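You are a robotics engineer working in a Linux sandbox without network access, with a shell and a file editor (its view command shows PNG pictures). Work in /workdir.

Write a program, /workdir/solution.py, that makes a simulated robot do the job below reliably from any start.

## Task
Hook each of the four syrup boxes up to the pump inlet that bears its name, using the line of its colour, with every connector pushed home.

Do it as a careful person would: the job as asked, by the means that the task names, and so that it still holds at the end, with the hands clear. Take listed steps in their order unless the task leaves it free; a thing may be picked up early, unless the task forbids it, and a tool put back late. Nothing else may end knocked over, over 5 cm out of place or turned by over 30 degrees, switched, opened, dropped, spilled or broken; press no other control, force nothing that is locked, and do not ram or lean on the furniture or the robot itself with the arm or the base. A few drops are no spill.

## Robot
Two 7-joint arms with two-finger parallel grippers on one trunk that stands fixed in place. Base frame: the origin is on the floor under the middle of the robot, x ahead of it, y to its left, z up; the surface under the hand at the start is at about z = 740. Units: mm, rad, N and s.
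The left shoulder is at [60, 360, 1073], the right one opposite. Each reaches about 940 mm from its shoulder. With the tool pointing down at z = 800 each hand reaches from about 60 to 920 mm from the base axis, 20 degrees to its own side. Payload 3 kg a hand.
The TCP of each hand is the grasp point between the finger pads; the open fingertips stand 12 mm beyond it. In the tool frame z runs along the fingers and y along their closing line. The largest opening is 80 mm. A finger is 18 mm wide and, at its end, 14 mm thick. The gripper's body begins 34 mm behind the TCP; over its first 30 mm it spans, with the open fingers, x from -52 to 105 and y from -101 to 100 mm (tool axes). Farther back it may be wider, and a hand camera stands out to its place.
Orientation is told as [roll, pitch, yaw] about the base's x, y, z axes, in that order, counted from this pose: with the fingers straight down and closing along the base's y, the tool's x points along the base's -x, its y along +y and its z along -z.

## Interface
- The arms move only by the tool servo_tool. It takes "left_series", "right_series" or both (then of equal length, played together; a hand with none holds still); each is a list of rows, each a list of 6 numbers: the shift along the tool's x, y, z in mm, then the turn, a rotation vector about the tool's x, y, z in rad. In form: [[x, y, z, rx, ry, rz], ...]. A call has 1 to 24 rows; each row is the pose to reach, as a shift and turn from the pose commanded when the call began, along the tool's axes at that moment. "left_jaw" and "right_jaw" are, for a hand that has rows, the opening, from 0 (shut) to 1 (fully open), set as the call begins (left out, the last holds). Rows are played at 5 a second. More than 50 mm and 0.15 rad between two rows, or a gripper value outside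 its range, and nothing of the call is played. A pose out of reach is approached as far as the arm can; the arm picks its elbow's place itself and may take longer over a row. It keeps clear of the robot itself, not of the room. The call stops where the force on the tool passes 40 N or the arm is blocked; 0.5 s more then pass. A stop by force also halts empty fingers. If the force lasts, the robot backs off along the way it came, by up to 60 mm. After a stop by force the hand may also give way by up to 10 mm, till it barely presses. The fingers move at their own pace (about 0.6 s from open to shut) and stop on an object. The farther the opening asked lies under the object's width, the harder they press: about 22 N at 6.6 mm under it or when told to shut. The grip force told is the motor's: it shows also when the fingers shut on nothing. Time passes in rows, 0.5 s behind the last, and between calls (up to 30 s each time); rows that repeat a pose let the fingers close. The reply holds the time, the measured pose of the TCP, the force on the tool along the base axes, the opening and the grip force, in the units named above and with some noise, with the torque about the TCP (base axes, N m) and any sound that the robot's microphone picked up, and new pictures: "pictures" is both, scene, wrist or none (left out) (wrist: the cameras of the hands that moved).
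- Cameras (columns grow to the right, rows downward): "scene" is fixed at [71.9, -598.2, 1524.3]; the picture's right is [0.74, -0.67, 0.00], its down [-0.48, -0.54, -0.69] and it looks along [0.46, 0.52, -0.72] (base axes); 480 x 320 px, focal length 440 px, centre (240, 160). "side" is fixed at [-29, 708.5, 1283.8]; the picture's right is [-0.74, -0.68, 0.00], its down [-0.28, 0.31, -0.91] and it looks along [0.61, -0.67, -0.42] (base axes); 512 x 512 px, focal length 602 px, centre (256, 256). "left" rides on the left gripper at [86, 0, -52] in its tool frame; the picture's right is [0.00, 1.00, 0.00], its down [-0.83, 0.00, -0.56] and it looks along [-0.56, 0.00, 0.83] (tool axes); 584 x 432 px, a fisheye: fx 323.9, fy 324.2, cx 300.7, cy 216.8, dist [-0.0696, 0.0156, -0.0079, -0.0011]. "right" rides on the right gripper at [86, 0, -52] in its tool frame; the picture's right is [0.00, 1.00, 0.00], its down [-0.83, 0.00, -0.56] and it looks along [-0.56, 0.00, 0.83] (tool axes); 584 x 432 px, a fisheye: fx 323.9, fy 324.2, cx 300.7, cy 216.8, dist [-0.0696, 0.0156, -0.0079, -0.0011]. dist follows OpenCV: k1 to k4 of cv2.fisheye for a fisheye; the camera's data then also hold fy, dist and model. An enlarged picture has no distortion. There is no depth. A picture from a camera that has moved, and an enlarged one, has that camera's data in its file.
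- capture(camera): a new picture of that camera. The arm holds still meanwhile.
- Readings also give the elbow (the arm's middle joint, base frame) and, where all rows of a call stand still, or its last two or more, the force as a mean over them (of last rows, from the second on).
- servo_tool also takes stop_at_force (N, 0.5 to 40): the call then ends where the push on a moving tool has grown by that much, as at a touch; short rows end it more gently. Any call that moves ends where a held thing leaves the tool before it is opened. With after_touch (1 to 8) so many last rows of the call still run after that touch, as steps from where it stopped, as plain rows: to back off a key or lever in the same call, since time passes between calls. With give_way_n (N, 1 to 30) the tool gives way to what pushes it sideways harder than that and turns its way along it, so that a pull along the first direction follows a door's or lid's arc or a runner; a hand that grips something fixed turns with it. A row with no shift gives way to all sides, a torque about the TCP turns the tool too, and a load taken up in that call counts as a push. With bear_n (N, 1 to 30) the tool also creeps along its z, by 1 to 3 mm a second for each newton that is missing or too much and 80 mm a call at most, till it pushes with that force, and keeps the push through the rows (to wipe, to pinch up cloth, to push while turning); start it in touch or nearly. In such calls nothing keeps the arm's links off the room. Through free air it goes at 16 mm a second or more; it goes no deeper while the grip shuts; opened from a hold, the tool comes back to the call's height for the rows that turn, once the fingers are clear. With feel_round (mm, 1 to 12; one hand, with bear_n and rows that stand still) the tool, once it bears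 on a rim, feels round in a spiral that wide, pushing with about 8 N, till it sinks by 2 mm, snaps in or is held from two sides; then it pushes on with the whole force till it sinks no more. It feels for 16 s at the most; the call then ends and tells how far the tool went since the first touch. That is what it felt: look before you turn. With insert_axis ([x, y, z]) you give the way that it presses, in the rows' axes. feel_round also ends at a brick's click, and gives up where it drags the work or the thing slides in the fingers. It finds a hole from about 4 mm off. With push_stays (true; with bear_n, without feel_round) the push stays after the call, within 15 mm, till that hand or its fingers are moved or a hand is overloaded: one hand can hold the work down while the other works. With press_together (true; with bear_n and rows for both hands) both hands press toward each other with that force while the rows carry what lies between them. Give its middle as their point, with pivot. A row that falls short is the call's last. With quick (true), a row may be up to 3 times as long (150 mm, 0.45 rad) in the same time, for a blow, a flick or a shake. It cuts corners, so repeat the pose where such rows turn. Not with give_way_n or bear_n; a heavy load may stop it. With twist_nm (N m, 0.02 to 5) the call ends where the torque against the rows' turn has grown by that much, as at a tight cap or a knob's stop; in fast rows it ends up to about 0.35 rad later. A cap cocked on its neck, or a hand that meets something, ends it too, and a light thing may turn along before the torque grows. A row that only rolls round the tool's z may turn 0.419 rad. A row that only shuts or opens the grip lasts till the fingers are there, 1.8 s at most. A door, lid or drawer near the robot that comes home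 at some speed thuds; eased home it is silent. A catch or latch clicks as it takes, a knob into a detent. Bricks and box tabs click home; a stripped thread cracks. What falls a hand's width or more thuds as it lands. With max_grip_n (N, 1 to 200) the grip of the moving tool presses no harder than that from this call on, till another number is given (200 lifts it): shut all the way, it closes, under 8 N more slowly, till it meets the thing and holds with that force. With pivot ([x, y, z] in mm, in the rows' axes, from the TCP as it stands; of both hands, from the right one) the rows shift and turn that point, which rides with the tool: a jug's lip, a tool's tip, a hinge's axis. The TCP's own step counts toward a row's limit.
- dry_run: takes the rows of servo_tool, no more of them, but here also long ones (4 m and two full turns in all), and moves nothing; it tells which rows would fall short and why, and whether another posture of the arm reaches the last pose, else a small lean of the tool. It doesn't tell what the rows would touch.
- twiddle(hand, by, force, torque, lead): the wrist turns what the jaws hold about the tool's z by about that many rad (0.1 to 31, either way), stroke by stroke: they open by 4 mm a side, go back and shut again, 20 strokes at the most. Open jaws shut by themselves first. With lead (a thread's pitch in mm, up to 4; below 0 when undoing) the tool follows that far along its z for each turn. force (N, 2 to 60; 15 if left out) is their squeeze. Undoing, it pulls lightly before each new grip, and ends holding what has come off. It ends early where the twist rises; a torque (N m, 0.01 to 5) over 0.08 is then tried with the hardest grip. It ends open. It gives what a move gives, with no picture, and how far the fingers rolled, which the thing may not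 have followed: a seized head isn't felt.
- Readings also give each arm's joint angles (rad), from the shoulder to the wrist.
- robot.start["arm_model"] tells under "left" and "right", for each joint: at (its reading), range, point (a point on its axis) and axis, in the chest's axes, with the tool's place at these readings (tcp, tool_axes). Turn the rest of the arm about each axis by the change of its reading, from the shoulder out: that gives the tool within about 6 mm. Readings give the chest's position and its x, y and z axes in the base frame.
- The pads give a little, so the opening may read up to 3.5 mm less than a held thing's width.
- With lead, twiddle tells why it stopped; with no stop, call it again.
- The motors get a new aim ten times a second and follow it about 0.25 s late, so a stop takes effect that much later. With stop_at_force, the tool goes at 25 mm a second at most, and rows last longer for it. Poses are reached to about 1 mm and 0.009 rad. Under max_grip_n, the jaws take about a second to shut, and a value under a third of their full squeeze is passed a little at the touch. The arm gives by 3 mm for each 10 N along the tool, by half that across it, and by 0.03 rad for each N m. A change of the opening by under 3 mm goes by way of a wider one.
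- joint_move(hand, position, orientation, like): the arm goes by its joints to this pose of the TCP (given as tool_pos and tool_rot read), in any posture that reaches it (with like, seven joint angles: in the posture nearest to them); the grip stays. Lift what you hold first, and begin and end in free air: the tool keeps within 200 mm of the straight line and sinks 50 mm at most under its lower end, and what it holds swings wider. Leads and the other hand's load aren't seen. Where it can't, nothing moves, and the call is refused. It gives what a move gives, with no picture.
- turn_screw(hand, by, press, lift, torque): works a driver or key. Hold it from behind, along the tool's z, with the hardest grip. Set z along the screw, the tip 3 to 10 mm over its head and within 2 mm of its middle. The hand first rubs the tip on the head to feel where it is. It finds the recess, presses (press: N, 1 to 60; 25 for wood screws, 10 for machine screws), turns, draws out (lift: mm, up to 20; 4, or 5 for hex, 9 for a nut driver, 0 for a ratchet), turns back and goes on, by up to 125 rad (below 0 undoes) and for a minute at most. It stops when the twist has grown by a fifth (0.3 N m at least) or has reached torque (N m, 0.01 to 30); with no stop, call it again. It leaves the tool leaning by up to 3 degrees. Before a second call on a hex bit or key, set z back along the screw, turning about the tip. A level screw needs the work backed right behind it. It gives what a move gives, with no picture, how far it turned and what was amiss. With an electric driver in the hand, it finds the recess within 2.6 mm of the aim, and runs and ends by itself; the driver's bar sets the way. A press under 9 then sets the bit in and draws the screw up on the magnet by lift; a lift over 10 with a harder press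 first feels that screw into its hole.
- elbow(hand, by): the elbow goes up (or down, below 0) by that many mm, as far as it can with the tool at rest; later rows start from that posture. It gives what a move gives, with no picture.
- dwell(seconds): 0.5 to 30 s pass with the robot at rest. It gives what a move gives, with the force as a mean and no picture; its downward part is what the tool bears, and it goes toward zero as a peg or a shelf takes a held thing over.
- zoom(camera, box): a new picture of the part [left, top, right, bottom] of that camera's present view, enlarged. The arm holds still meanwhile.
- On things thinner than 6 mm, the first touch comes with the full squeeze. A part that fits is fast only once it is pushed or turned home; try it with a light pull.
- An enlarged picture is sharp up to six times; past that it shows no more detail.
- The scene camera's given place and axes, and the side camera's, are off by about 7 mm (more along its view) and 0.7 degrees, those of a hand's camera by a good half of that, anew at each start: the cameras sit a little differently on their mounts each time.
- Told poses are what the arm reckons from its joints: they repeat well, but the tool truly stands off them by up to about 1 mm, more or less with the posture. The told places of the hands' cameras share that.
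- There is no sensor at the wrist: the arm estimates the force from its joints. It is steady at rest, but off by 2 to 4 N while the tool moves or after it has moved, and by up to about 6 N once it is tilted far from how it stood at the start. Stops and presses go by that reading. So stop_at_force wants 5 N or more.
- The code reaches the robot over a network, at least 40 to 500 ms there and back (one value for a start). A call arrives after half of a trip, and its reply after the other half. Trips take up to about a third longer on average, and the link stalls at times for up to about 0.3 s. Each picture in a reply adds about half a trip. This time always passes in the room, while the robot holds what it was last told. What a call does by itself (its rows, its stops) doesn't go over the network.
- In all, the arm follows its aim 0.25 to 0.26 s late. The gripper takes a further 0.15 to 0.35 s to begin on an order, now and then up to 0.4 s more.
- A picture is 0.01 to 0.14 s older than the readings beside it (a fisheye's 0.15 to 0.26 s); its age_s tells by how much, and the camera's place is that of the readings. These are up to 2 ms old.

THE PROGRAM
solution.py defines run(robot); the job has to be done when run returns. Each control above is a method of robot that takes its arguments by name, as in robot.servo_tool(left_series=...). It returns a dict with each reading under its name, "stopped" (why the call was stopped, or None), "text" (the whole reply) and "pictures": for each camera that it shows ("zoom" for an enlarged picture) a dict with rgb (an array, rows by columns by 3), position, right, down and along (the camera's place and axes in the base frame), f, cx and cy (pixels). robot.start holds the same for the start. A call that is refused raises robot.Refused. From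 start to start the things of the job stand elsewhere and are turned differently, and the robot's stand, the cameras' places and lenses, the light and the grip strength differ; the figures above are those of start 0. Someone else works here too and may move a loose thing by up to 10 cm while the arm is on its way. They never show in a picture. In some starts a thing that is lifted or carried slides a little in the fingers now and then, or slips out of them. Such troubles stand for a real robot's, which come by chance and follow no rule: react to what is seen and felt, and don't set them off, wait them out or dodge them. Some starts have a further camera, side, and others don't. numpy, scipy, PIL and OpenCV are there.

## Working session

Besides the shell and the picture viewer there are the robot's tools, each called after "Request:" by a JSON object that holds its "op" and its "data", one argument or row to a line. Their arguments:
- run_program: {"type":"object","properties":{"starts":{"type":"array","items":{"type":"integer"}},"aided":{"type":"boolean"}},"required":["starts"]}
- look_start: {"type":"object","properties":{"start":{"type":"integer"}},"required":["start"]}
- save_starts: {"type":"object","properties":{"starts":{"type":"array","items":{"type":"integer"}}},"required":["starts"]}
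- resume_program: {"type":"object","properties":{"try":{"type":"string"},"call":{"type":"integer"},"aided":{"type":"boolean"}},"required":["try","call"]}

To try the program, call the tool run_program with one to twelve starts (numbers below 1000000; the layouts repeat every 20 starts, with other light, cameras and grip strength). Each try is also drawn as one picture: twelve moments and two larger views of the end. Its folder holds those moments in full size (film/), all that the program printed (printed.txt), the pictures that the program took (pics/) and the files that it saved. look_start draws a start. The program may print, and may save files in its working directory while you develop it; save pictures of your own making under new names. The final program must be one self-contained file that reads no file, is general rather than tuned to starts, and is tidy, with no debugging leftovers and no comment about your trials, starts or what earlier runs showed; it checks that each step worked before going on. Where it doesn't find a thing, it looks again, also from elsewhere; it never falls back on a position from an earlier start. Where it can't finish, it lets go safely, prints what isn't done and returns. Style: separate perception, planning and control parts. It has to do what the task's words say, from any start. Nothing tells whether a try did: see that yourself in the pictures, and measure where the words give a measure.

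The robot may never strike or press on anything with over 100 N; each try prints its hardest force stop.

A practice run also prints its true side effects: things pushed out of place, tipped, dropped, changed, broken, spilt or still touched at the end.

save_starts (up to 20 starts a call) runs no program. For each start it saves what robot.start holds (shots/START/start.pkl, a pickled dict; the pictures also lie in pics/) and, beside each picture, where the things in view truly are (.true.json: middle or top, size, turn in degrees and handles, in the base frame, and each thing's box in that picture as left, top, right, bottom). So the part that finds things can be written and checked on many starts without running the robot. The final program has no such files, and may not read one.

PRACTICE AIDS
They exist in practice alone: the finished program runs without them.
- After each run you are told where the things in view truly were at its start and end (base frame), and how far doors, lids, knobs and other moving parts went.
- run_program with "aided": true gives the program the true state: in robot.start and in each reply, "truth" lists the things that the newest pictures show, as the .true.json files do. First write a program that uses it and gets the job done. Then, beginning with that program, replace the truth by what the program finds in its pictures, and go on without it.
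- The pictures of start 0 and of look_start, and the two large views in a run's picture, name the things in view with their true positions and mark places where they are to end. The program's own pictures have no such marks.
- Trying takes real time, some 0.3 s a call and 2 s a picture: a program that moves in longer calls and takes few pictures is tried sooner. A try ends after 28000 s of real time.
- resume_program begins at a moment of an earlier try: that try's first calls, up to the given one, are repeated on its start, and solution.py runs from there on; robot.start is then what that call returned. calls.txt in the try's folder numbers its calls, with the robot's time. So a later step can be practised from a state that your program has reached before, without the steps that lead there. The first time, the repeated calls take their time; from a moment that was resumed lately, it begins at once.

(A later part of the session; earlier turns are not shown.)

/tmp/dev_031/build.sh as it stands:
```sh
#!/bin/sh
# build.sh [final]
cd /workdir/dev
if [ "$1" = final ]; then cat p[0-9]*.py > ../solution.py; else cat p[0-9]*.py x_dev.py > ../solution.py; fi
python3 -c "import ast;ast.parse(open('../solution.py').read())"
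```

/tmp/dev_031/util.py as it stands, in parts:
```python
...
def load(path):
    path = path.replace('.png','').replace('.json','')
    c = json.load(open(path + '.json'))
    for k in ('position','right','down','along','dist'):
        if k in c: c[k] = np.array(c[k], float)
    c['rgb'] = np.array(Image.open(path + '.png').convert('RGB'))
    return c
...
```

```bash
cd /workdir/dev; sed -n 1,330p p6_control.py
```

```text
# ======================================================================================
# Control
# ======================================================================================

MOST_ACTIONS, MOST_RESEATS = 55, 3
MOST_GAP, MOST_OVERRUN = 2.1, 6.0
ASTRIDE_OPENING = 15.0


class Setback(Exception):
    """A step didn't work; the job looks again and plans anew."""


class Link:
    """The robot, with its latest readings and all that it has heard."""

    def __init__(self, robot):
        self.robot, self.readings, self.sounds = robot, dict(robot.start), []

    def note(self, reply):
        self.readings.update(reply)
        self.sounds.append(reply.get("heard") or "")
        return reply

    def listen(self):
        """Gives a function that tells whether a sound has been heard from now on."""
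        first = len(self.sounds)
        return lambda sound: any(sound in heard for heard in self.sounds[first:])


class Hand:
    """One arm with its gripper and its camera."""

    ELBOW_UP = [0.0, -0.55, 0.0, 2.4, 0.0, 1.35, 0.0]

    def __init__(self, link, name):
        self.link, self.robot, self.name = link, link.robot, name
        self.first_picture, self.first_pose = self.robot.start["pictures"][name], self.pose
        self.mount, self.white = np.zeros(6), None

    def reading(self, what):
        return np.array(self.link.readings[f"{self.name}_{what}"], float)

    @property
    def pose(self):
        turned = Rotation.from_euler("xyz", self.reading("tool_rot")).as_matrix()
        return Pose(self.reading("tool_pos"), turned @ TOOL_DOWN)

    @property
    def width(self):
        return float(self.reading("grip_width"))

    def is_at(self, pose, distance, angle):
        off = pose.inverse() @ self.pose
        return np.linalg.norm(off.p) < distance and np.linalg.norm(turn_of(off.R)) < angle

    def short_of(self, pose, axis):
        return float((pose.p - self.pose.p) @ axis)

    def rows_to(self, poses):
        base = self.pose.inverse()
        return [np.r_[step.p, turn_of(step.R)].tolist() for step in (base @ pose for pose in poses)]

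    def play(self, rows, opening=None, **options):
        if opening is not None:
            options[f"{self.name}_jaw"] = opening / 80.0
        try:
            return self.link.note(self.robot.servo_tool(**{f"{self.name}_series": rows}, **options))
        except self.robot.Refused as refusal:
            raise Setback(f"a move of the {self.name} hand was refused") from refusal

    def reaches(self, path):
        try:
            return "fall short" not in self.robot.dry_run(**{f"{self.name}_series": self.rows_to(path)})["text"]
        except self.robot.Refused:
            return False

    def follow(self, path, step=40.0, guard=None, opening=None, rest=0):
        """Goes along a path; a touch of `guard` newtons, or not getting there, is a setback."""
        poses = steps_along(self.pose, path, step, 0.11)
        options = {"stop_at_force": guard} if guard else {}
        while poses:
            rows, reached, poses = self.rows_to(poses[:20]), poses[:20][-1], poses[20:]
            reply = self.play(rows + ([] if poses else rows[-1:] * rest), opening, **options)
            if reply["stopped"]:
                slipped = "left the tool" in reply["stopped"]
                raise Setback(f"the {self.name} hand {'lost its hold' if slipped else 'was held up on its way'}")
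            if not self.is_at(reached, 15.0, 0.1):
                raise Setback(f"the {self.name} hand fell short")
            poses = steps_along(self.pose, poses[:1], 1.2 * step, 0.14) + poses[1:]

    def go_by(self, routes, rest=0):
        """Goes with care by the first of the routes that is in its reach."""
        route = next((route for route in routes if self.reaches(route)), None)
        if route is None:
            raise Setback(f"the {self.name} hand has no way to go")
        self.follow(route, guard=12.0, rest=rest)

    def carry(self, obstacles, goal, shape, heights, rest=0):
        self.go_by(carry_routes(self.name, obstacles, self.pose, goal, shape, heights), rest)

    def settle(self, pose, guard=12.0):
        """Goes to a pose close by and takes out what it is off by."""
        for _ in range(3):
            self.follow([pose], step=8.0, guard=guard)
            if self.is_at(pose, 0.8, 0.01):
                break

    def creep(self, shift, step, limit=None):
        """Moves by a small shift, slowly, till the push grows by `limit`."""
        count = int(np.clip(np.ceil(np.linalg.norm(shift) / step), 1, 24))
        rows = [np.r_[self.pose.R.T @ shift * (k + 1) / count, 0, 0, 0].tolist() for k in range(count)]
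        self.play(rows, **({"stop_at_force": limit} if limit else {}))

    def jerk(self, shift):
        self.play(self.rows_to([self.pose.shifted(shift)] * 2), quick=True)

    def feel_in(self, axis):
        """Presses what it holds along an axis, and feels round for the hole if it meets a rim."""
        self.play([[0.0] * 6] * 3, bear_n=13.0, feel_round=8.0, insert_axis=(self.pose.R.T @ axis).tolist())

    def grip(self, opening):
        self.play([[0.0] * 6] * 3, opening)
        return self.width

    def rise(self, z=CLEAR_Z):
        """Goes up by whatever way the arm can; where a tube holds it back, it gives way to the pull."""
        for attempt in range(4):
            if self.pose.p[2] < z - 15.0:
                pull = self.reading("contact_force") * [1, 1, 0]
                give = 40.0 * unit(pull) if attempt and np.linalg.norm(pull) > 3.5 else 0.0
                with suppress(Setback):
                    self.go_by(ways_up(self.pose.shifted(give), z, SHOULDERS[self.name]))

    def view_of(self, picture):
        return View(picture, self.pose, self.mount, self.white, self.width)

    def look(self):
        return self.view_of(self.robot.capture(camera=self.name)["pictures"][self.name])

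    def look_closely(self, point, radius):
        lens = View(self.first_picture, self.first_pose, self.mount)
        spot = self.first_pose.to_world(self.pose.to_local(point))
        size = np.array(lens.rgb.shape[1::-1])
        half = np.clip(radius / lens.mm_per_pixel(spot), 45.0, 140.0)
        centre = np.clip(lens.project(spot), half, size - half)
        box = [int(edge) for edge in np.r_[centre - half, centre + half]]
        return self.view_of(self.robot.zoom(camera=self.name, box=box)["pictures"]["zoom"])

    def go_looking(self, pose):
        """Goes, open, toward a pose above everything on the table; a picture is of use from wherever it gets to."""
        with suppress(Setback):
            self.follow([pose], guard=12.0 if self.pose.p[2] < CLEAR_Z - 45.0 else None, opening=80.0, rest=3)

    def go_elbow_up(self, pose):
        """Goes to a pose high above the table, in the posture that leaves its joints the most play."""
        if self.is_at(pose, 5.0, 0.03):
            return
        self.rise(CLEAR_Z + 60.0)
        if self.pose.p[2] > CLEAR_Z - 45.0:
            turned = Rotation.from_matrix(pose.R @ TOOL_DOWN).as_euler("xyz")
            with suppress(self.robot.Refused):
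                self.link.note(self.robot.joint_move(hand=self.name, position=pose.p.tolist(),
                                                     orientation=turned.tolist(), like=self.ELBOW_UP))
        self.go_looking(pose)


class Observer:
    """Keeps up with what is where, from the hands' cameras."""

    # The left camera's place, heading and lean (degrees); the right one's are their mirror image.
    SURVEY = [((330, 290, 1190), 0, -8), ((300, 400, 1030), -45, 12),
              ((270, 150, 1000), 0, 22), ((300, 0, 1030), 45, 12)]
    FURTHER = [((330, 480, 1020), 10, 18), ((250, 330, 1010), 0, 22),
               ((400, 280, 1030), 35, 12), ((380, 20, 1020), 0, 15)]
    # The left camera's places for looking down on the table, counted from the pump's foot on the floor.
    LOOKOUTS = [(-275, 300, 1190), (-130, 200, 1190), (-200, 430, 1190), (-40, 320, 1170)]

    def __init__(self, hands):
        self.hands = hands
        self.ports, self.plugged, self.propped, self.area = {}, {}, [], None
        self.corrections, self.doubted = [], []

    def tour(self, hand, stops):
        views = []
        for place, yaw, lean in stops:
            side = SIDE[hand.name]
            hand.go_looking(camera_at(np.multiply(place, [1, side, 1]), side * np.radians(yaw), np.radians(lean)))
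            view = hand.look()
            if hand.white is None:
                hand.white = view.white = table_colour(view)
            views.append(view)
        self.stand_by(hand)
        return views, [sighting for view in views for sighting in sight_ports(view)]

    @staticmethod
    def stand_by(hand):
        hand.go_elbow_up(camera_at([400.0, 380.0 * SIDE[hand.name], 1190.0], 0.0, 0.0))

    def survey(self):
        """Finds the ports, and from them how each camera sits on its hand."""
        sightings = []
        for hand in self.hands:
            self.stand_by(hand)
        for hand in self.hands:
            hand.mount = np.zeros(6)
            views, seen = self.tour(hand, self.SURVEY)
            hand.mount = fit_mount(views, seen)
            sightings += [remounted(sighting, hand.mount) for sighting in seen]
        for stop, hand in product(self.FURTHER, self.hands):
            if min(len(agreeing(sightings, port)) for port in PORTS) < 2:
                sightings += self.tour(hand, [stop])[1]
        groups = {port: agreeing(sightings, port) for port in PORTS}
        self.ports.update({port: median_pose([s.pose for s in group]) for port, group in groups.items() if group})
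        self.propped = propped_boxes(groups)

    @property
    def pump(self):
        return blocks_of(self.ports)[-1].face.p

    def park(self, hand, lookout=LOOKOUTS[0]):
        place = np.multiply(lookout, [1, SIDE[hand.name], 1]) + self.pump * [1, 1, 0]
        hand.go_elbow_up(camera_at(place, 0.0, np.radians(-8.0)))

    def nearest_hand(self, point):
        return self.hands[int(point[1] < self.pump[1])]

    def check_boxes(self, views):
        """Finds anew each box whose ring is no longer where it was."""
        for port in BOXES:
            hand = self.nearest_hand(self.ports[port].p)
            ring = fit_ring(views[hand], self.ports[port])
            if not (ring and ring.support > 0.4 and apart(ring.pose, self.ports[port]) < 5.0):
                self.find_box(hand, port)
                self.park(hand)

    def find_box(self, hand, port):
        old = self.ports[port]
        for swing in np.radians([0.0, 25.0, -25.0]):
            yaw = 0.5 * old.yaw + swing
            hand.go_looking(camera_at(at_height(old, 1020.0).p - 280.0 * heading(yaw), yaw, np.radians(14.0)))
            view = hand.look()
            rings = [fit_ring(view, old)] + find_rings(view, old.p)
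            rings = [ring for ring in rings if ring and ring.support > 0.5 and ring.port(hand.white) == port]
            if rings:
                found = max(rings, key=lambda ring: ring.support).pose
                self.ports[port] = old if port in self.plugged and apart(found, old) < 3.0 else found
                break

    def refine(self, hand, port):
        """Takes a port's place from close by; where the held tube hides too much of its ring, only checks it."""
        face = self.ports[port]
        view = hand.look_closely(face.p, 45.0)
        ring = fit_ring(view, face, yaw_sigma=0.005)
        alike = ring and abs(ring.pose.yaw - face.yaw) < 0.03 and abs(ring.pose.p[2] - face.p[2]) < 1.5
        if ring and apart(ring.pose, face) < 10.0 and (ring.support > 0.6 or alike):
            self.ports[port] = ring.pose.along(np.clip(ring.pose.to_local(face.p)[0], -3.0, 3.0) / 2)
        elif not shows_ring(view, face, port.colour):
            raise Setback("the port is not where it was")

    def corrected(self, guess):
        """What closer looks have made of a connector that seems to lie so."""
        for seemed, found in self.corrections:
            if seemed.colour == guess.colour and apart(seemed.pose, guess.pose) < 6.0:
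                guess = found
        return guess

    def forget(self, connector):
        self.corrections = [(seemed, found) for seemed, found in self.corrections
                            if seemed.colour != connector.colour or apart(seemed.pose, connector.pose) > 40.0]

    def loose_ends(self, colour, tops):
        """The connectors of a colour that aren't plugged in: the best of what looks like one."""
        seats = [seat(self.ports[port]) for port in self.plugged if port.colour == colour]
        found = []
        for hand, top in tops.items():
            for score, guess in top.connectors(colour):
                seated = any(np.linalg.norm(top.view.at_height(s.p, LYING_Z) - guess.pose.p) < 22.0 for s in seats)
                if (guess.pose.p[1] - self.pump[1]) * SIDE[hand.name] > -10.0 and not seated:
                    known = self.corrected(guess)
                    doubts = sum(c.colour == colour and apart(c.pose, known.pose) < 12.0 for c in self.doubted)
                    found.append((score + 0.5 * (known is not guess) - 0.5 * doubts, known))
        ends = []
        for score, guess in sorted(found, key=lambda entry: -entry[0]):
            if score > LEAST_SCORE and all(apart(end.pose, guess.pose) > 20.0 for end in ends):
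                ends.append(guess)
        return ends[:2 - len(seats)]

    def tube(self, colour, tops):
        seats = [seat(self.ports[port]) for port in self.plugged if port.colour == colour]
        parts = []
        for hand, top in tops.items():
            points = top.tube_points(colour)
            parts.append(tube_heights(top.view, points[(points[:, 1] - self.pump[1]) * SIDE[hand.name] > -10.0], seats))
        return np.vstack(parts)

    def scene(self, lookout):
        """What lies where now; each hand looks at its own half of the table."""
        for hand in self.hands:
            self.park(hand, lookout)
        views = {hand: hand.look() for hand in self.hands}
        self.check_boxes(views)
        xs, outward = self.pump[0] + np.arange(-TABLE_BEFORE_PUMP, 100.0), np.arange(-70.0, TABLE_BESIDE_PUMP)
        tops = {hand: TopView(view, xs, np.sort(self.pump[1] + SIDE[hand.name] * outward), blocks_of(self.ports))
                for hand, view in views.items()}
        loose = [end for colour in COLOURS for end in self.loose_ends(colour, tops)]
        if self.area is None:
            places = np.array([c.pose.p[:2] for c in loose] + [pose.p[:2] for pose in self.ports.values()])
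            self.area = np.array([places.min(0) - [0.0, 60.0], places.max(0) + [0.0, 60.0]])
        tubes = {colour: self.tube(colour, tops) for colour in COLOURS}
        return Scene(dict(self.ports), set(self.plugged), self.propped, loose, tubes, self.area)

    def confirm(self, hand, connector, grasp):
        """Looks at a connector from right above; gives the picture and the connector as that shows it."""
        hand.go_looking(overhead_pose(hand.name, connector.pose, grasp))
        view = hand.look_closely(connector.pose.p, 75.0)
        found = find_again(view, connector, blocks_of(self.ports))
        if not found:
            self.forget(connector)
            self.doubted.append(connector)
            raise Setback(f"the {connector.colour} connector is not where it was")
        self.corrections.append((connector, found))
        if apart(found.pose, connector.pose) > 8.0 or abs(wrap(found.pose.yaw - connector.pose.yaw)) > 0.3:
            raise Setback(f"the {connector.colour} connector lies otherwise than it seemed to")
        return view, found

    def gap(self, hand, port):
        """How far a port's connector is seen to stand out from its seat, or None where the port is empty."""
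```

```bash
cd /workdir; dev/build.sh final; (cd dev; python3 lint.py); cp solution.py /tmp/final_b.py; md5sum solution.py; diff /tmp/final_a.py solution.py; sed -n 1,60p dev/p1_base.py; ls runs | tail -16; ls shots | head -30
```

```text
unused []
long [] trailing []
blank lines 1 before line 16 # ======================================
['# Shapes and frames (mm)', "# A connector's frame has its origin in the middle of the body and its x along the spigot.", '# Perception', '# ---- Ports ---------------------------------------------------------------------------', '# ---- Lines ---------------------------------------------------------------------------', '# Planning', '# Control', "# The left camera's place, heading and lean (degrees); the right one's are their mirror image.", "# The left camera's places for looking down on the table, counted from the pump's foot on the floor."]
['print(f"Not done: the {SYRUPS[port.colour]} line is not home in its {port.kind} port.")', 'print(f"Trying again: {setback}.")', 'print(f"Trying again: the {port.colour} connector has come out of its {port.kind} port.")']
1852
01ab9b1fce0507ae51531d329869d780  solution.py
725a726
>     balls((-20, -95, -150), (20, -40, -103), 12, 14),
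1050c1051,1052
<             totals[hard.clearance(tools, shape) < 5.0] = np.inf
---
>             gaps = hard.clearance(tools, shape)
>             totals = np.where(gaps < 5.0, np.inf, totals + 3.0 * np.maximum(20.0 - gaps, 0))
"""Hooks four syrup boxes up to the pump inlets of their colour with the lines that lie on the table."""
from collections import Counter, namedtuple
from contextlib import contextmanager, suppress
from dataclasses import dataclass, replace
from functools import cache, cached_property
from itertools import product

import cv2
import numpy as np
from scipy.ndimage import binary_fill_holes
from scipy.optimize import least_squares
from scipy.sparse.csgraph import dijkstra
from scipy.spatial.distance import cdist
from scipy.spatial.transform import Rotation

# ======================================================================================
# Shapes and frames (mm)
# ======================================================================================

SYRUPS = {"green": "lime", "brown": "tea", "red": "cola", "orange": "orange"}
COLOURS = tuple(SYRUPS)
Port = namedtuple("Port", "kind colour")
PORTS = [Port(kind, colour) for kind in ("pump", "box") for colour in COLOURS]
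BOXES = [port for port in PORTS if port.kind == "box"]
HANDS = ("left", "right")
SIDE = {"left": 1.0, "right": -1.0}
UP = np.array([0.0, 0.0, 1.0])

TABLE_Z = 740.0
PORT_Z = TABLE_Z + 50.0
RING_OUTER = 20.0
BOX_WIDTH, BOX_DEPTH, BOX_HEIGHT = 110.0, 170.0, 190.0
PUMP_WIDTH, PUMP_DEPTH, PUMP_HEIGHT = 250.0, 120.0, 132.0
TABLE_BEFORE_PUMP, TABLE_BESIDE_PUMP = 335.0, 585.0

# A connector's frame has its origin in the middle of the body and its x along the spigot.
BODY_HALF = np.array([15.8, 11.0, 11.0])
BODY_CORE, BODY_ROUNDING = np.array([10.5, 5.55, 6.2]), 5.3
SPIGOT_END, SPIGOT_RADIUS = 30.0, 4.5
SPIGOT_LENGTH = SPIGOT_END - BODY_HALF[0]
COLLAR_END, COLLAR_RADIUS = -28.0, 5.75
TUBE_RADIUS, LINE_LENGTH = 3.5, 590.0

TOOL_DOWN = np.diag([-1.0, 1.0, -1.0])
CAMERA_IN_TOOL = np.array([86.0, 0.0, -52.0])
SHOULDERS = {hand: np.array([60.0, 360.0 * SIDE[hand], 1073.0]) for hand in HANDS}
UPPER_ARM, FOREARM, FOREARM_KINK, WRIST_OFFSET, WRIST_LENGTH = 326.6, 392.8, 0.21, 88.0, 207.0


def unit(v):
    return v / np.linalg.norm(v, axis=-1, keepdims=True)


def turn(vector):
    return Rotation.from_rotvec(vector).as_matrix()


def turn_of(matrix):
    return Rotation.from_matrix(matrix).as_rotvec()

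031_start170
032_start157
033_start161
033_start162
033_start163
033_start164
033_start165
033_start166
033_start167
033_start168
033_start171
033_start172
033_start177
033_start190
034_start172
035_start172
0
1
10
11
12
13
14
15
16
17
18
19
2
3
4
5
6
7
8
9
```

```bash
cd /workdir; ls runs/033_start161/pics | head -20; cat dev/t_common.py; python3 -c "
import json;d=json.load(open('shots/1/pics/000_scene.true.json'));print(json.dumps(d)[:2500])"; cat dev/endcheck.py
```

```text
000_left.json
000_left.png
000_right.json
000_right.png
000_scene.json
000_scene.png
000_side.json
000_side.png
007_left.json
007_left.png
009_left.json
009_left.png
012_left.json
012_left.png
015_left.json
015_left.png
023_right.json
023_right.png
025_right.json
025_right.png
import pickle, glob, time, sys, json, re
src = ''.join(open(f).read() for f in sorted(glob.glob('/workdir/dev/p[0-9]*.py')))
exec(compile(src, 'all', 'exec'), globals())
import util
np.set_printoptions(precision=2, suppress=True, linewidth=170)
def tool_of(rep, h): return Pose(np.array(rep[h + '_tool_pos'], float), Rotation.from_euler('xyz', rep[h + '_tool_rot']).as_matrix() @ TOOL_DOWN)
def true_ports(s):
    out = {}
    for t in util.truth(s):
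        if 'box' in t['name']:
            y = np.radians(t['yaw'] + 90); out[t['name'].split()[0]] = (np.array(t['centre']) - 85 * heading(y), np.degrees(y))
    return out
def survey_views(s, run='006'):
    st = pickle.load(open(f'/workdir/shots/{s}/start.pkl', 'rb'))
    rel = {h: View(st['pictures'][h], tool_of(st, h)).told.inverse() @ tool_of(st, h) for h in HANDS}
    out = []
    for h, rep, pic in pickle.load(open(f'/workdir/runs/{run}_start{s}/log.pkl', 'rb')):
        if pic.get('model') == 'fisheye': tool = View(pic, Pose(np.zeros(3), np.eye(3))).told @ rel[h]
        out.append((h, View(pic, tool)))
    return out
def run_views(folder, refit=False):
    """{call number: (hand, View)} with the mounts fitted in that run."""
    from PIL import Image
    folder = '/workdir/runs/' + folder
    data = pickle.load(open(folder + '/log.pkl', 'rb')); start, log = data[:2]
    cal = data[2] if len(data) > 2 else None
    files = sorted((f for f in glob.glob(folder + '/pics/*.png') if not f.split('/')[-1].startswith('000')), key=lambda f: int(f.split('/')[-1].split('_')[0]))
    out, rd, k = {}, dict(start), 0
    for i, (n, kw, rep) in enumerate(log):
        rd.update(rep)
        for cam, pic in rep.get('pictures', {}).items():
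            h = kw.get('camera', cam)
            pic = dict(pic, rgb=np.array(Image.open(files[k]).convert('RGB'))); k += 1
            if h in HANDS: out[i + 1] = (h, View(pic, tool_of(rd, h), *(cal[h] if cal else ())))
    if refit:
        for h in HANDS:
            vs = [View(v.picture, v.tool, np.zeros(6), v.white) for k, (hh, v) in sorted(out.items())[:8] if hh == h]
            m = fit_mount(vs, sum((sight_ports(v) for v in vs), []))
            for hh, v in out.values():
                if hh == h: v.camera = v.mounted(m)
    return out
def overlay(view, poses, path=None, scale=1):
    im = cv2.resize(view.rgb.astype(np.uint8), None, fx=scale, fy=scale).copy()
    for pose, col in poses:
        pts, nrm = outline_of(view, pose)
        for u, v in (outline_pixels(view, pose, pts, nrm) + 0.5) * scale - 0.5: cv2.circle(im, (int(round(u)), int(round(v))), 1, col, -1)
    if path: cv2.imwrite(path, im[..., ::-1])
    return im
def folder_views(folder, s):
    """[(file number, hand, kind, View)] from a run's pics alone; mounts fitted from its first 8 pictures."""
    st = pickle.load(open(f'/workdir/shots/{s % 20}/start.pkl', 'rb'))
    rel = {h: View(st['pictures'][h], tool_of(st, h)).told.inverse() @ tool_of(st, h) for h in HANDS}
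    files = sorted((f for f in glob.glob(f'/workdir/runs/{folder}/pics/*.png') if not f.split('/')[-1].startswith('000')), key=lambda f: int(f.split('/')[-1].split('_')[0]))
    out = []; last = {}
    for f in files:
        n, kind = f.split('/')[-1][:-4].split('_'); pic = util.load(f)
        if kind in HANDS: h = kind
        else: h = min(last, key=lambda k: np.linalg.norm(last[k] - pic['position'])) if min(np.linalg.norm(last[k] - pic['position']) for k in last) < 2 else h
        if kind in HANDS: last[h] = pic['position']
        out.append((int(n), h, kind, View(pic, View(pic, Pose(np.zeros(3), np.eye(3))).told @ rel[h])))
    for h in HANDS:
        vs = [v for n, hh, k, v in out[:8] if hh == h]
        table = vs[0].project(grid_of(np.arange(350.0, 470, 5), np.arange(-250.0, 250, 5) + vs[0].camera.p[1], TABLE_Z))
        white = np.median(vs[0].sample(table).reshape(-1, 3), 0)
        for v in vs: v.white = white
        m = fit_mount(vs, sum((sight_ports(v) for v in vs), []))
        for n, hh, k, v in out:
            if hh == h: v.white = white; v.camera = v.mounted(m)
    return out
def hovers(path='/workdir/view/hovers.pkl'):
    def mk(e):
        pic, tp, tR, cp, cR, w = e; v = View(dict(pic, rgb=cv2.imdecode(pic['rgb'], 1)), Pose(tp, tR), white=w); v.camera = Pose(cp, cR); return v
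    for folder, a, b, h, col, c, yaw, A, B in pickle.load(open(path, 'rb')):
        yield f'{folder[-2:]}:{b}', h, col, level_pose(c, np.radians(yaw)).along(-1.0), mk(A), mk(B)
def crop(v, poses, centre, mm=32, size=240, label='', gamma=0.65):
    import copy
    p = v.project(centre).astype(int); r = int(mm / v.mm_per_pixel(centre)); w = copy.copy(v); w.rgb = 255 * (v.rgb / 255) ** gamma
    im = np.pad(overlay(w, poses), ((400, 400), (400, 400), (0, 0)))
    im = cv2.resize(im[p[1] + 400 - r:p[1] + 400 + r, p[0] + 400 - r:p[0] + 400 + r], (size, size), interpolation=cv2.INTER_AREA)
    cv2.putText(im, label, (3, 14), 0, 0.45, (0, 0, 255), 1); return im
def sheet(ims, cols, path='/workdir/view/a.png'):
    ims = ims + [ims[0] * 0] * (-len(ims) % cols)
    cv2.imwrite(path, np.vstack([np.hstack(ims[k:k + cols]) for k in range(0, len(ims), cols)])[..., ::-1])
{"time_s": 0.0, "things": [{"name": "orange syrup line", "centre": [262.0, 91.0, 744.0], "corners": [[243.0, 359.0, 751.0], [277.0, -176.0, 751.0], [277.0, -176.0, 751.0], [243.0, 359.0, 751.0]], "top_z": 751.0, "box": [252, 116, 315, 266]}, {"name": "orange connector", "centre": [241.0, 386.0, 751.0], "size": [22.0, 22.0, 58.0], "yaw": 4.0, "tilt": 90, "foot_top_z": [740.0, 762.0], "box": [242, 265, 256, 291]}, {"name": "orange connector", "centre": [279.0, -203.0, 751.0], "size": [22.0, 22.0, 58.0], "yaw": -176.0, "tilt": 90, "foot_top_z": [740.0, 762.0], "box": [312, 105, 322, 118]}, {"name": "red syrup line", "centre": [335.0, 8.0, 744.0], "corners": [[332.0, 276.0, 751.0], [332.0, -260.0, 751.0], [332.0, -260.0, 751.0], [332.0, 276.0, 751.0]], "top_z": 751.0, "box": [232, 96, 306, 223]}, {"name": "red connector", "centre": [333.0, 303.0, 751.0], "size": [22.0, 22.0, 58.0], "yaw": 0.0, "tilt": 90, "foot_top_z":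 [740.0, 762.0], "box": [219, 222, 234, 244]}, {"name": "red connector", "centre": [332.0, -287.0, 751.0], "size": [22.0, 22.0, 58.0], "yaw": 180.0, "tilt": 90, "foot_top_z": [740.0, 762.0], "box": [304, 86, 313, 98]}, {"name": "brown syrup line", "centre": [474.0, -43.0, 744.0], "corners": [[479.0, 226.0, 751.0], [476.0, -311.0, 751.0], [476.0, -311.0, 751.0], [479.0, 226.0, 751.0]], "top_z": 751.0, "box": [188, 77, 270, 189]}, {"name": "brown connector", "centre": [481.0, 253.0, 751.0], "size": [22.0, 22.0, 58.0], "yaw": -4.0, "tilt": 90, "foot_top_z": [740.0, 762.0], "box": [173, 187, 189, 206]}, {"name": "brown connector", "centre": [477.0, -338.0, 751.0], "size": [22.0, 22.0, 58.0], "yaw": -178.0, "tilt": 90, "foot_top_z": [740.0, 762.0], "box": [268, 68, 276, 79]}, {"name": "green syrup line", "centre": [456.0, 192.0, 744.0], "corners": [[440.0, -76.0, 751.0], [440.0, -76.0, 751.0], [467.0, 460.0, 751.0], [467.0, 460.0, 751.0]], "top_z": 751.0, "box": [138, 122, 251, 267]}, {"name": "green connector", "centre": [468.0, 487.0, 751.0], "size": [22.0, 22.0, 58.0], "yaw": -3.0, "tilt": 90, "foot_top_z": [740.0, 762.0], "box": [119, 265, 140, 290]}, {"name": "green connector", "centre": [439.0, -103.0, 751.0], "size": [22.0, 22.0, 58.0], "yaw": 177.0, "tilt": 90, "foot_top_z": [740.0, 762.0], "box": [249, 111, 260, 124]}, {"name": "cola syrup box", "centre": [600.0, 437.0, 835.0], "size": [110.0, 170.0, 190.0], "yaw": -91.0, "tilt": 0, "foot_top_z": [740.0, 930.0], "box": [19, 155, 140, 273]}, {"name": "lime syrup box", "centre": [610.0, 291.0, 
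import sys, numpy as np
# each row: start; pump ends (x y z)x4; then per box: box x y yaw, connector x y z
for row in sys.stdin.read().strip().split('\n'):
    s, pump, *boxes = row.split(';')
    P = np.array(pump.split(), float).reshape(4, 3); face = min((535, 585, 635, 685), key=lambda f: abs(f - 15 - P[0, 0]))
    out = list(face - 15 - P[:, 0]); side = list(np.diff(P[:, 1]) + 60)
    for b in boxes:
        x, y, yaw, cx, cy, cz = map(float, b.split()); a = np.radians(yaw + 90); d = np.array([x - cx, y - cy])
        out.append(d @ [np.cos(a), np.sin(a)] - 100); side.append(d @ [-np.sin(a), np.cos(a)])
    print(s, 'stands out', np.round(out, 1), 'aside max %.1f' % np.abs(side).max())
```

```bash
cd /workdir; python3 - <<'E'
import cv2, numpy as np, glob
ims=[]
for s in (161,164,167,190):
    row=[]
    for f in sorted(glob.glob(f'runs/033_start{s}/pics/0[0-3]*_left.png')+glob.glob(f'runs/033_start{s}/pics/0[0-3]*_right.png'))[2:10]:
        row.append(f)
    for f in (row[2],row[6]):
        im=cv2.imread(f); ims.append(cv2.resize(im[20:250,20:564],None,fx=1.4,fy=1.4,interpolation=cv2.INTER_CUBIC))
cv2.imwrite('view/a.png',np.vstack([np.hstack(ims[k:k+2]) for k in range(0,8,2)]))
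E
```

```text
(no output)
```

View /workdir/view/a.png

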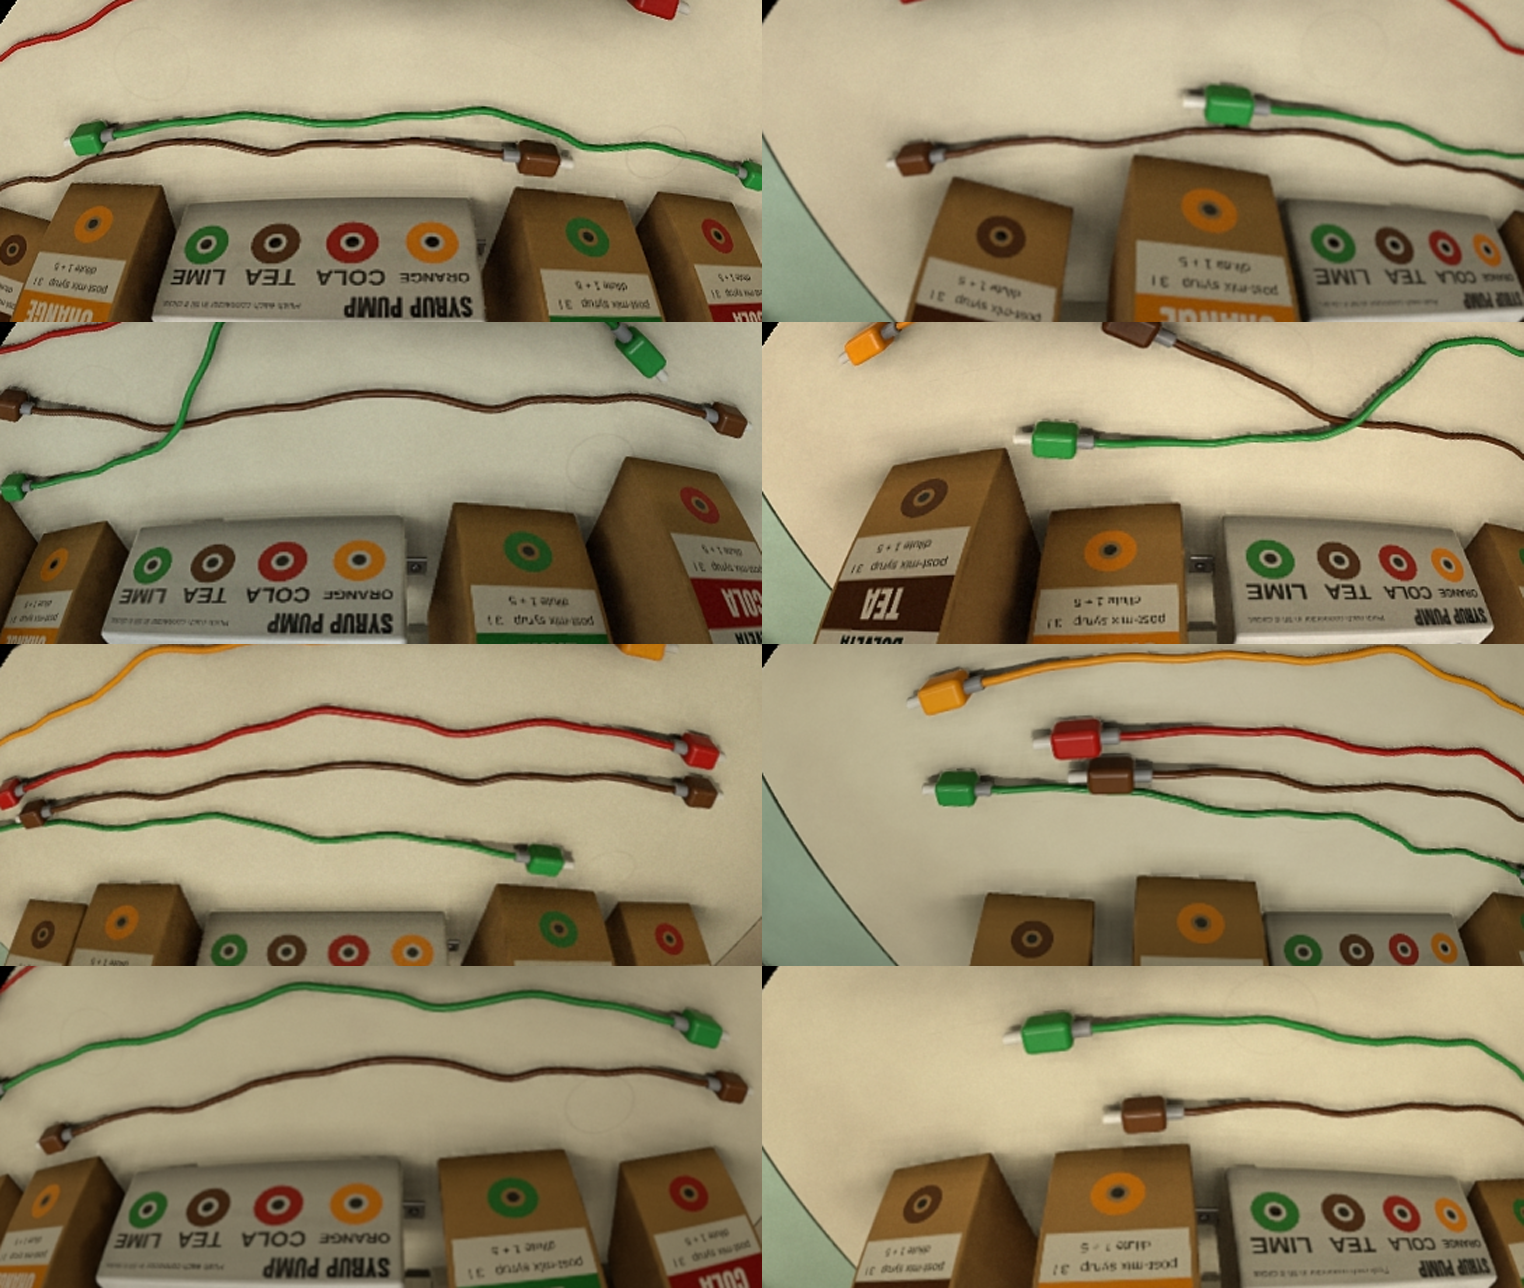

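```bash
cd /workdir; md5sum solution.py /tmp/final_b.py
```

```text
01ab9b1fce0507ae51531d329869d780  solution.py
01ab9b1fce0507ae51531d329869d780  /tmp/final_b.py
```

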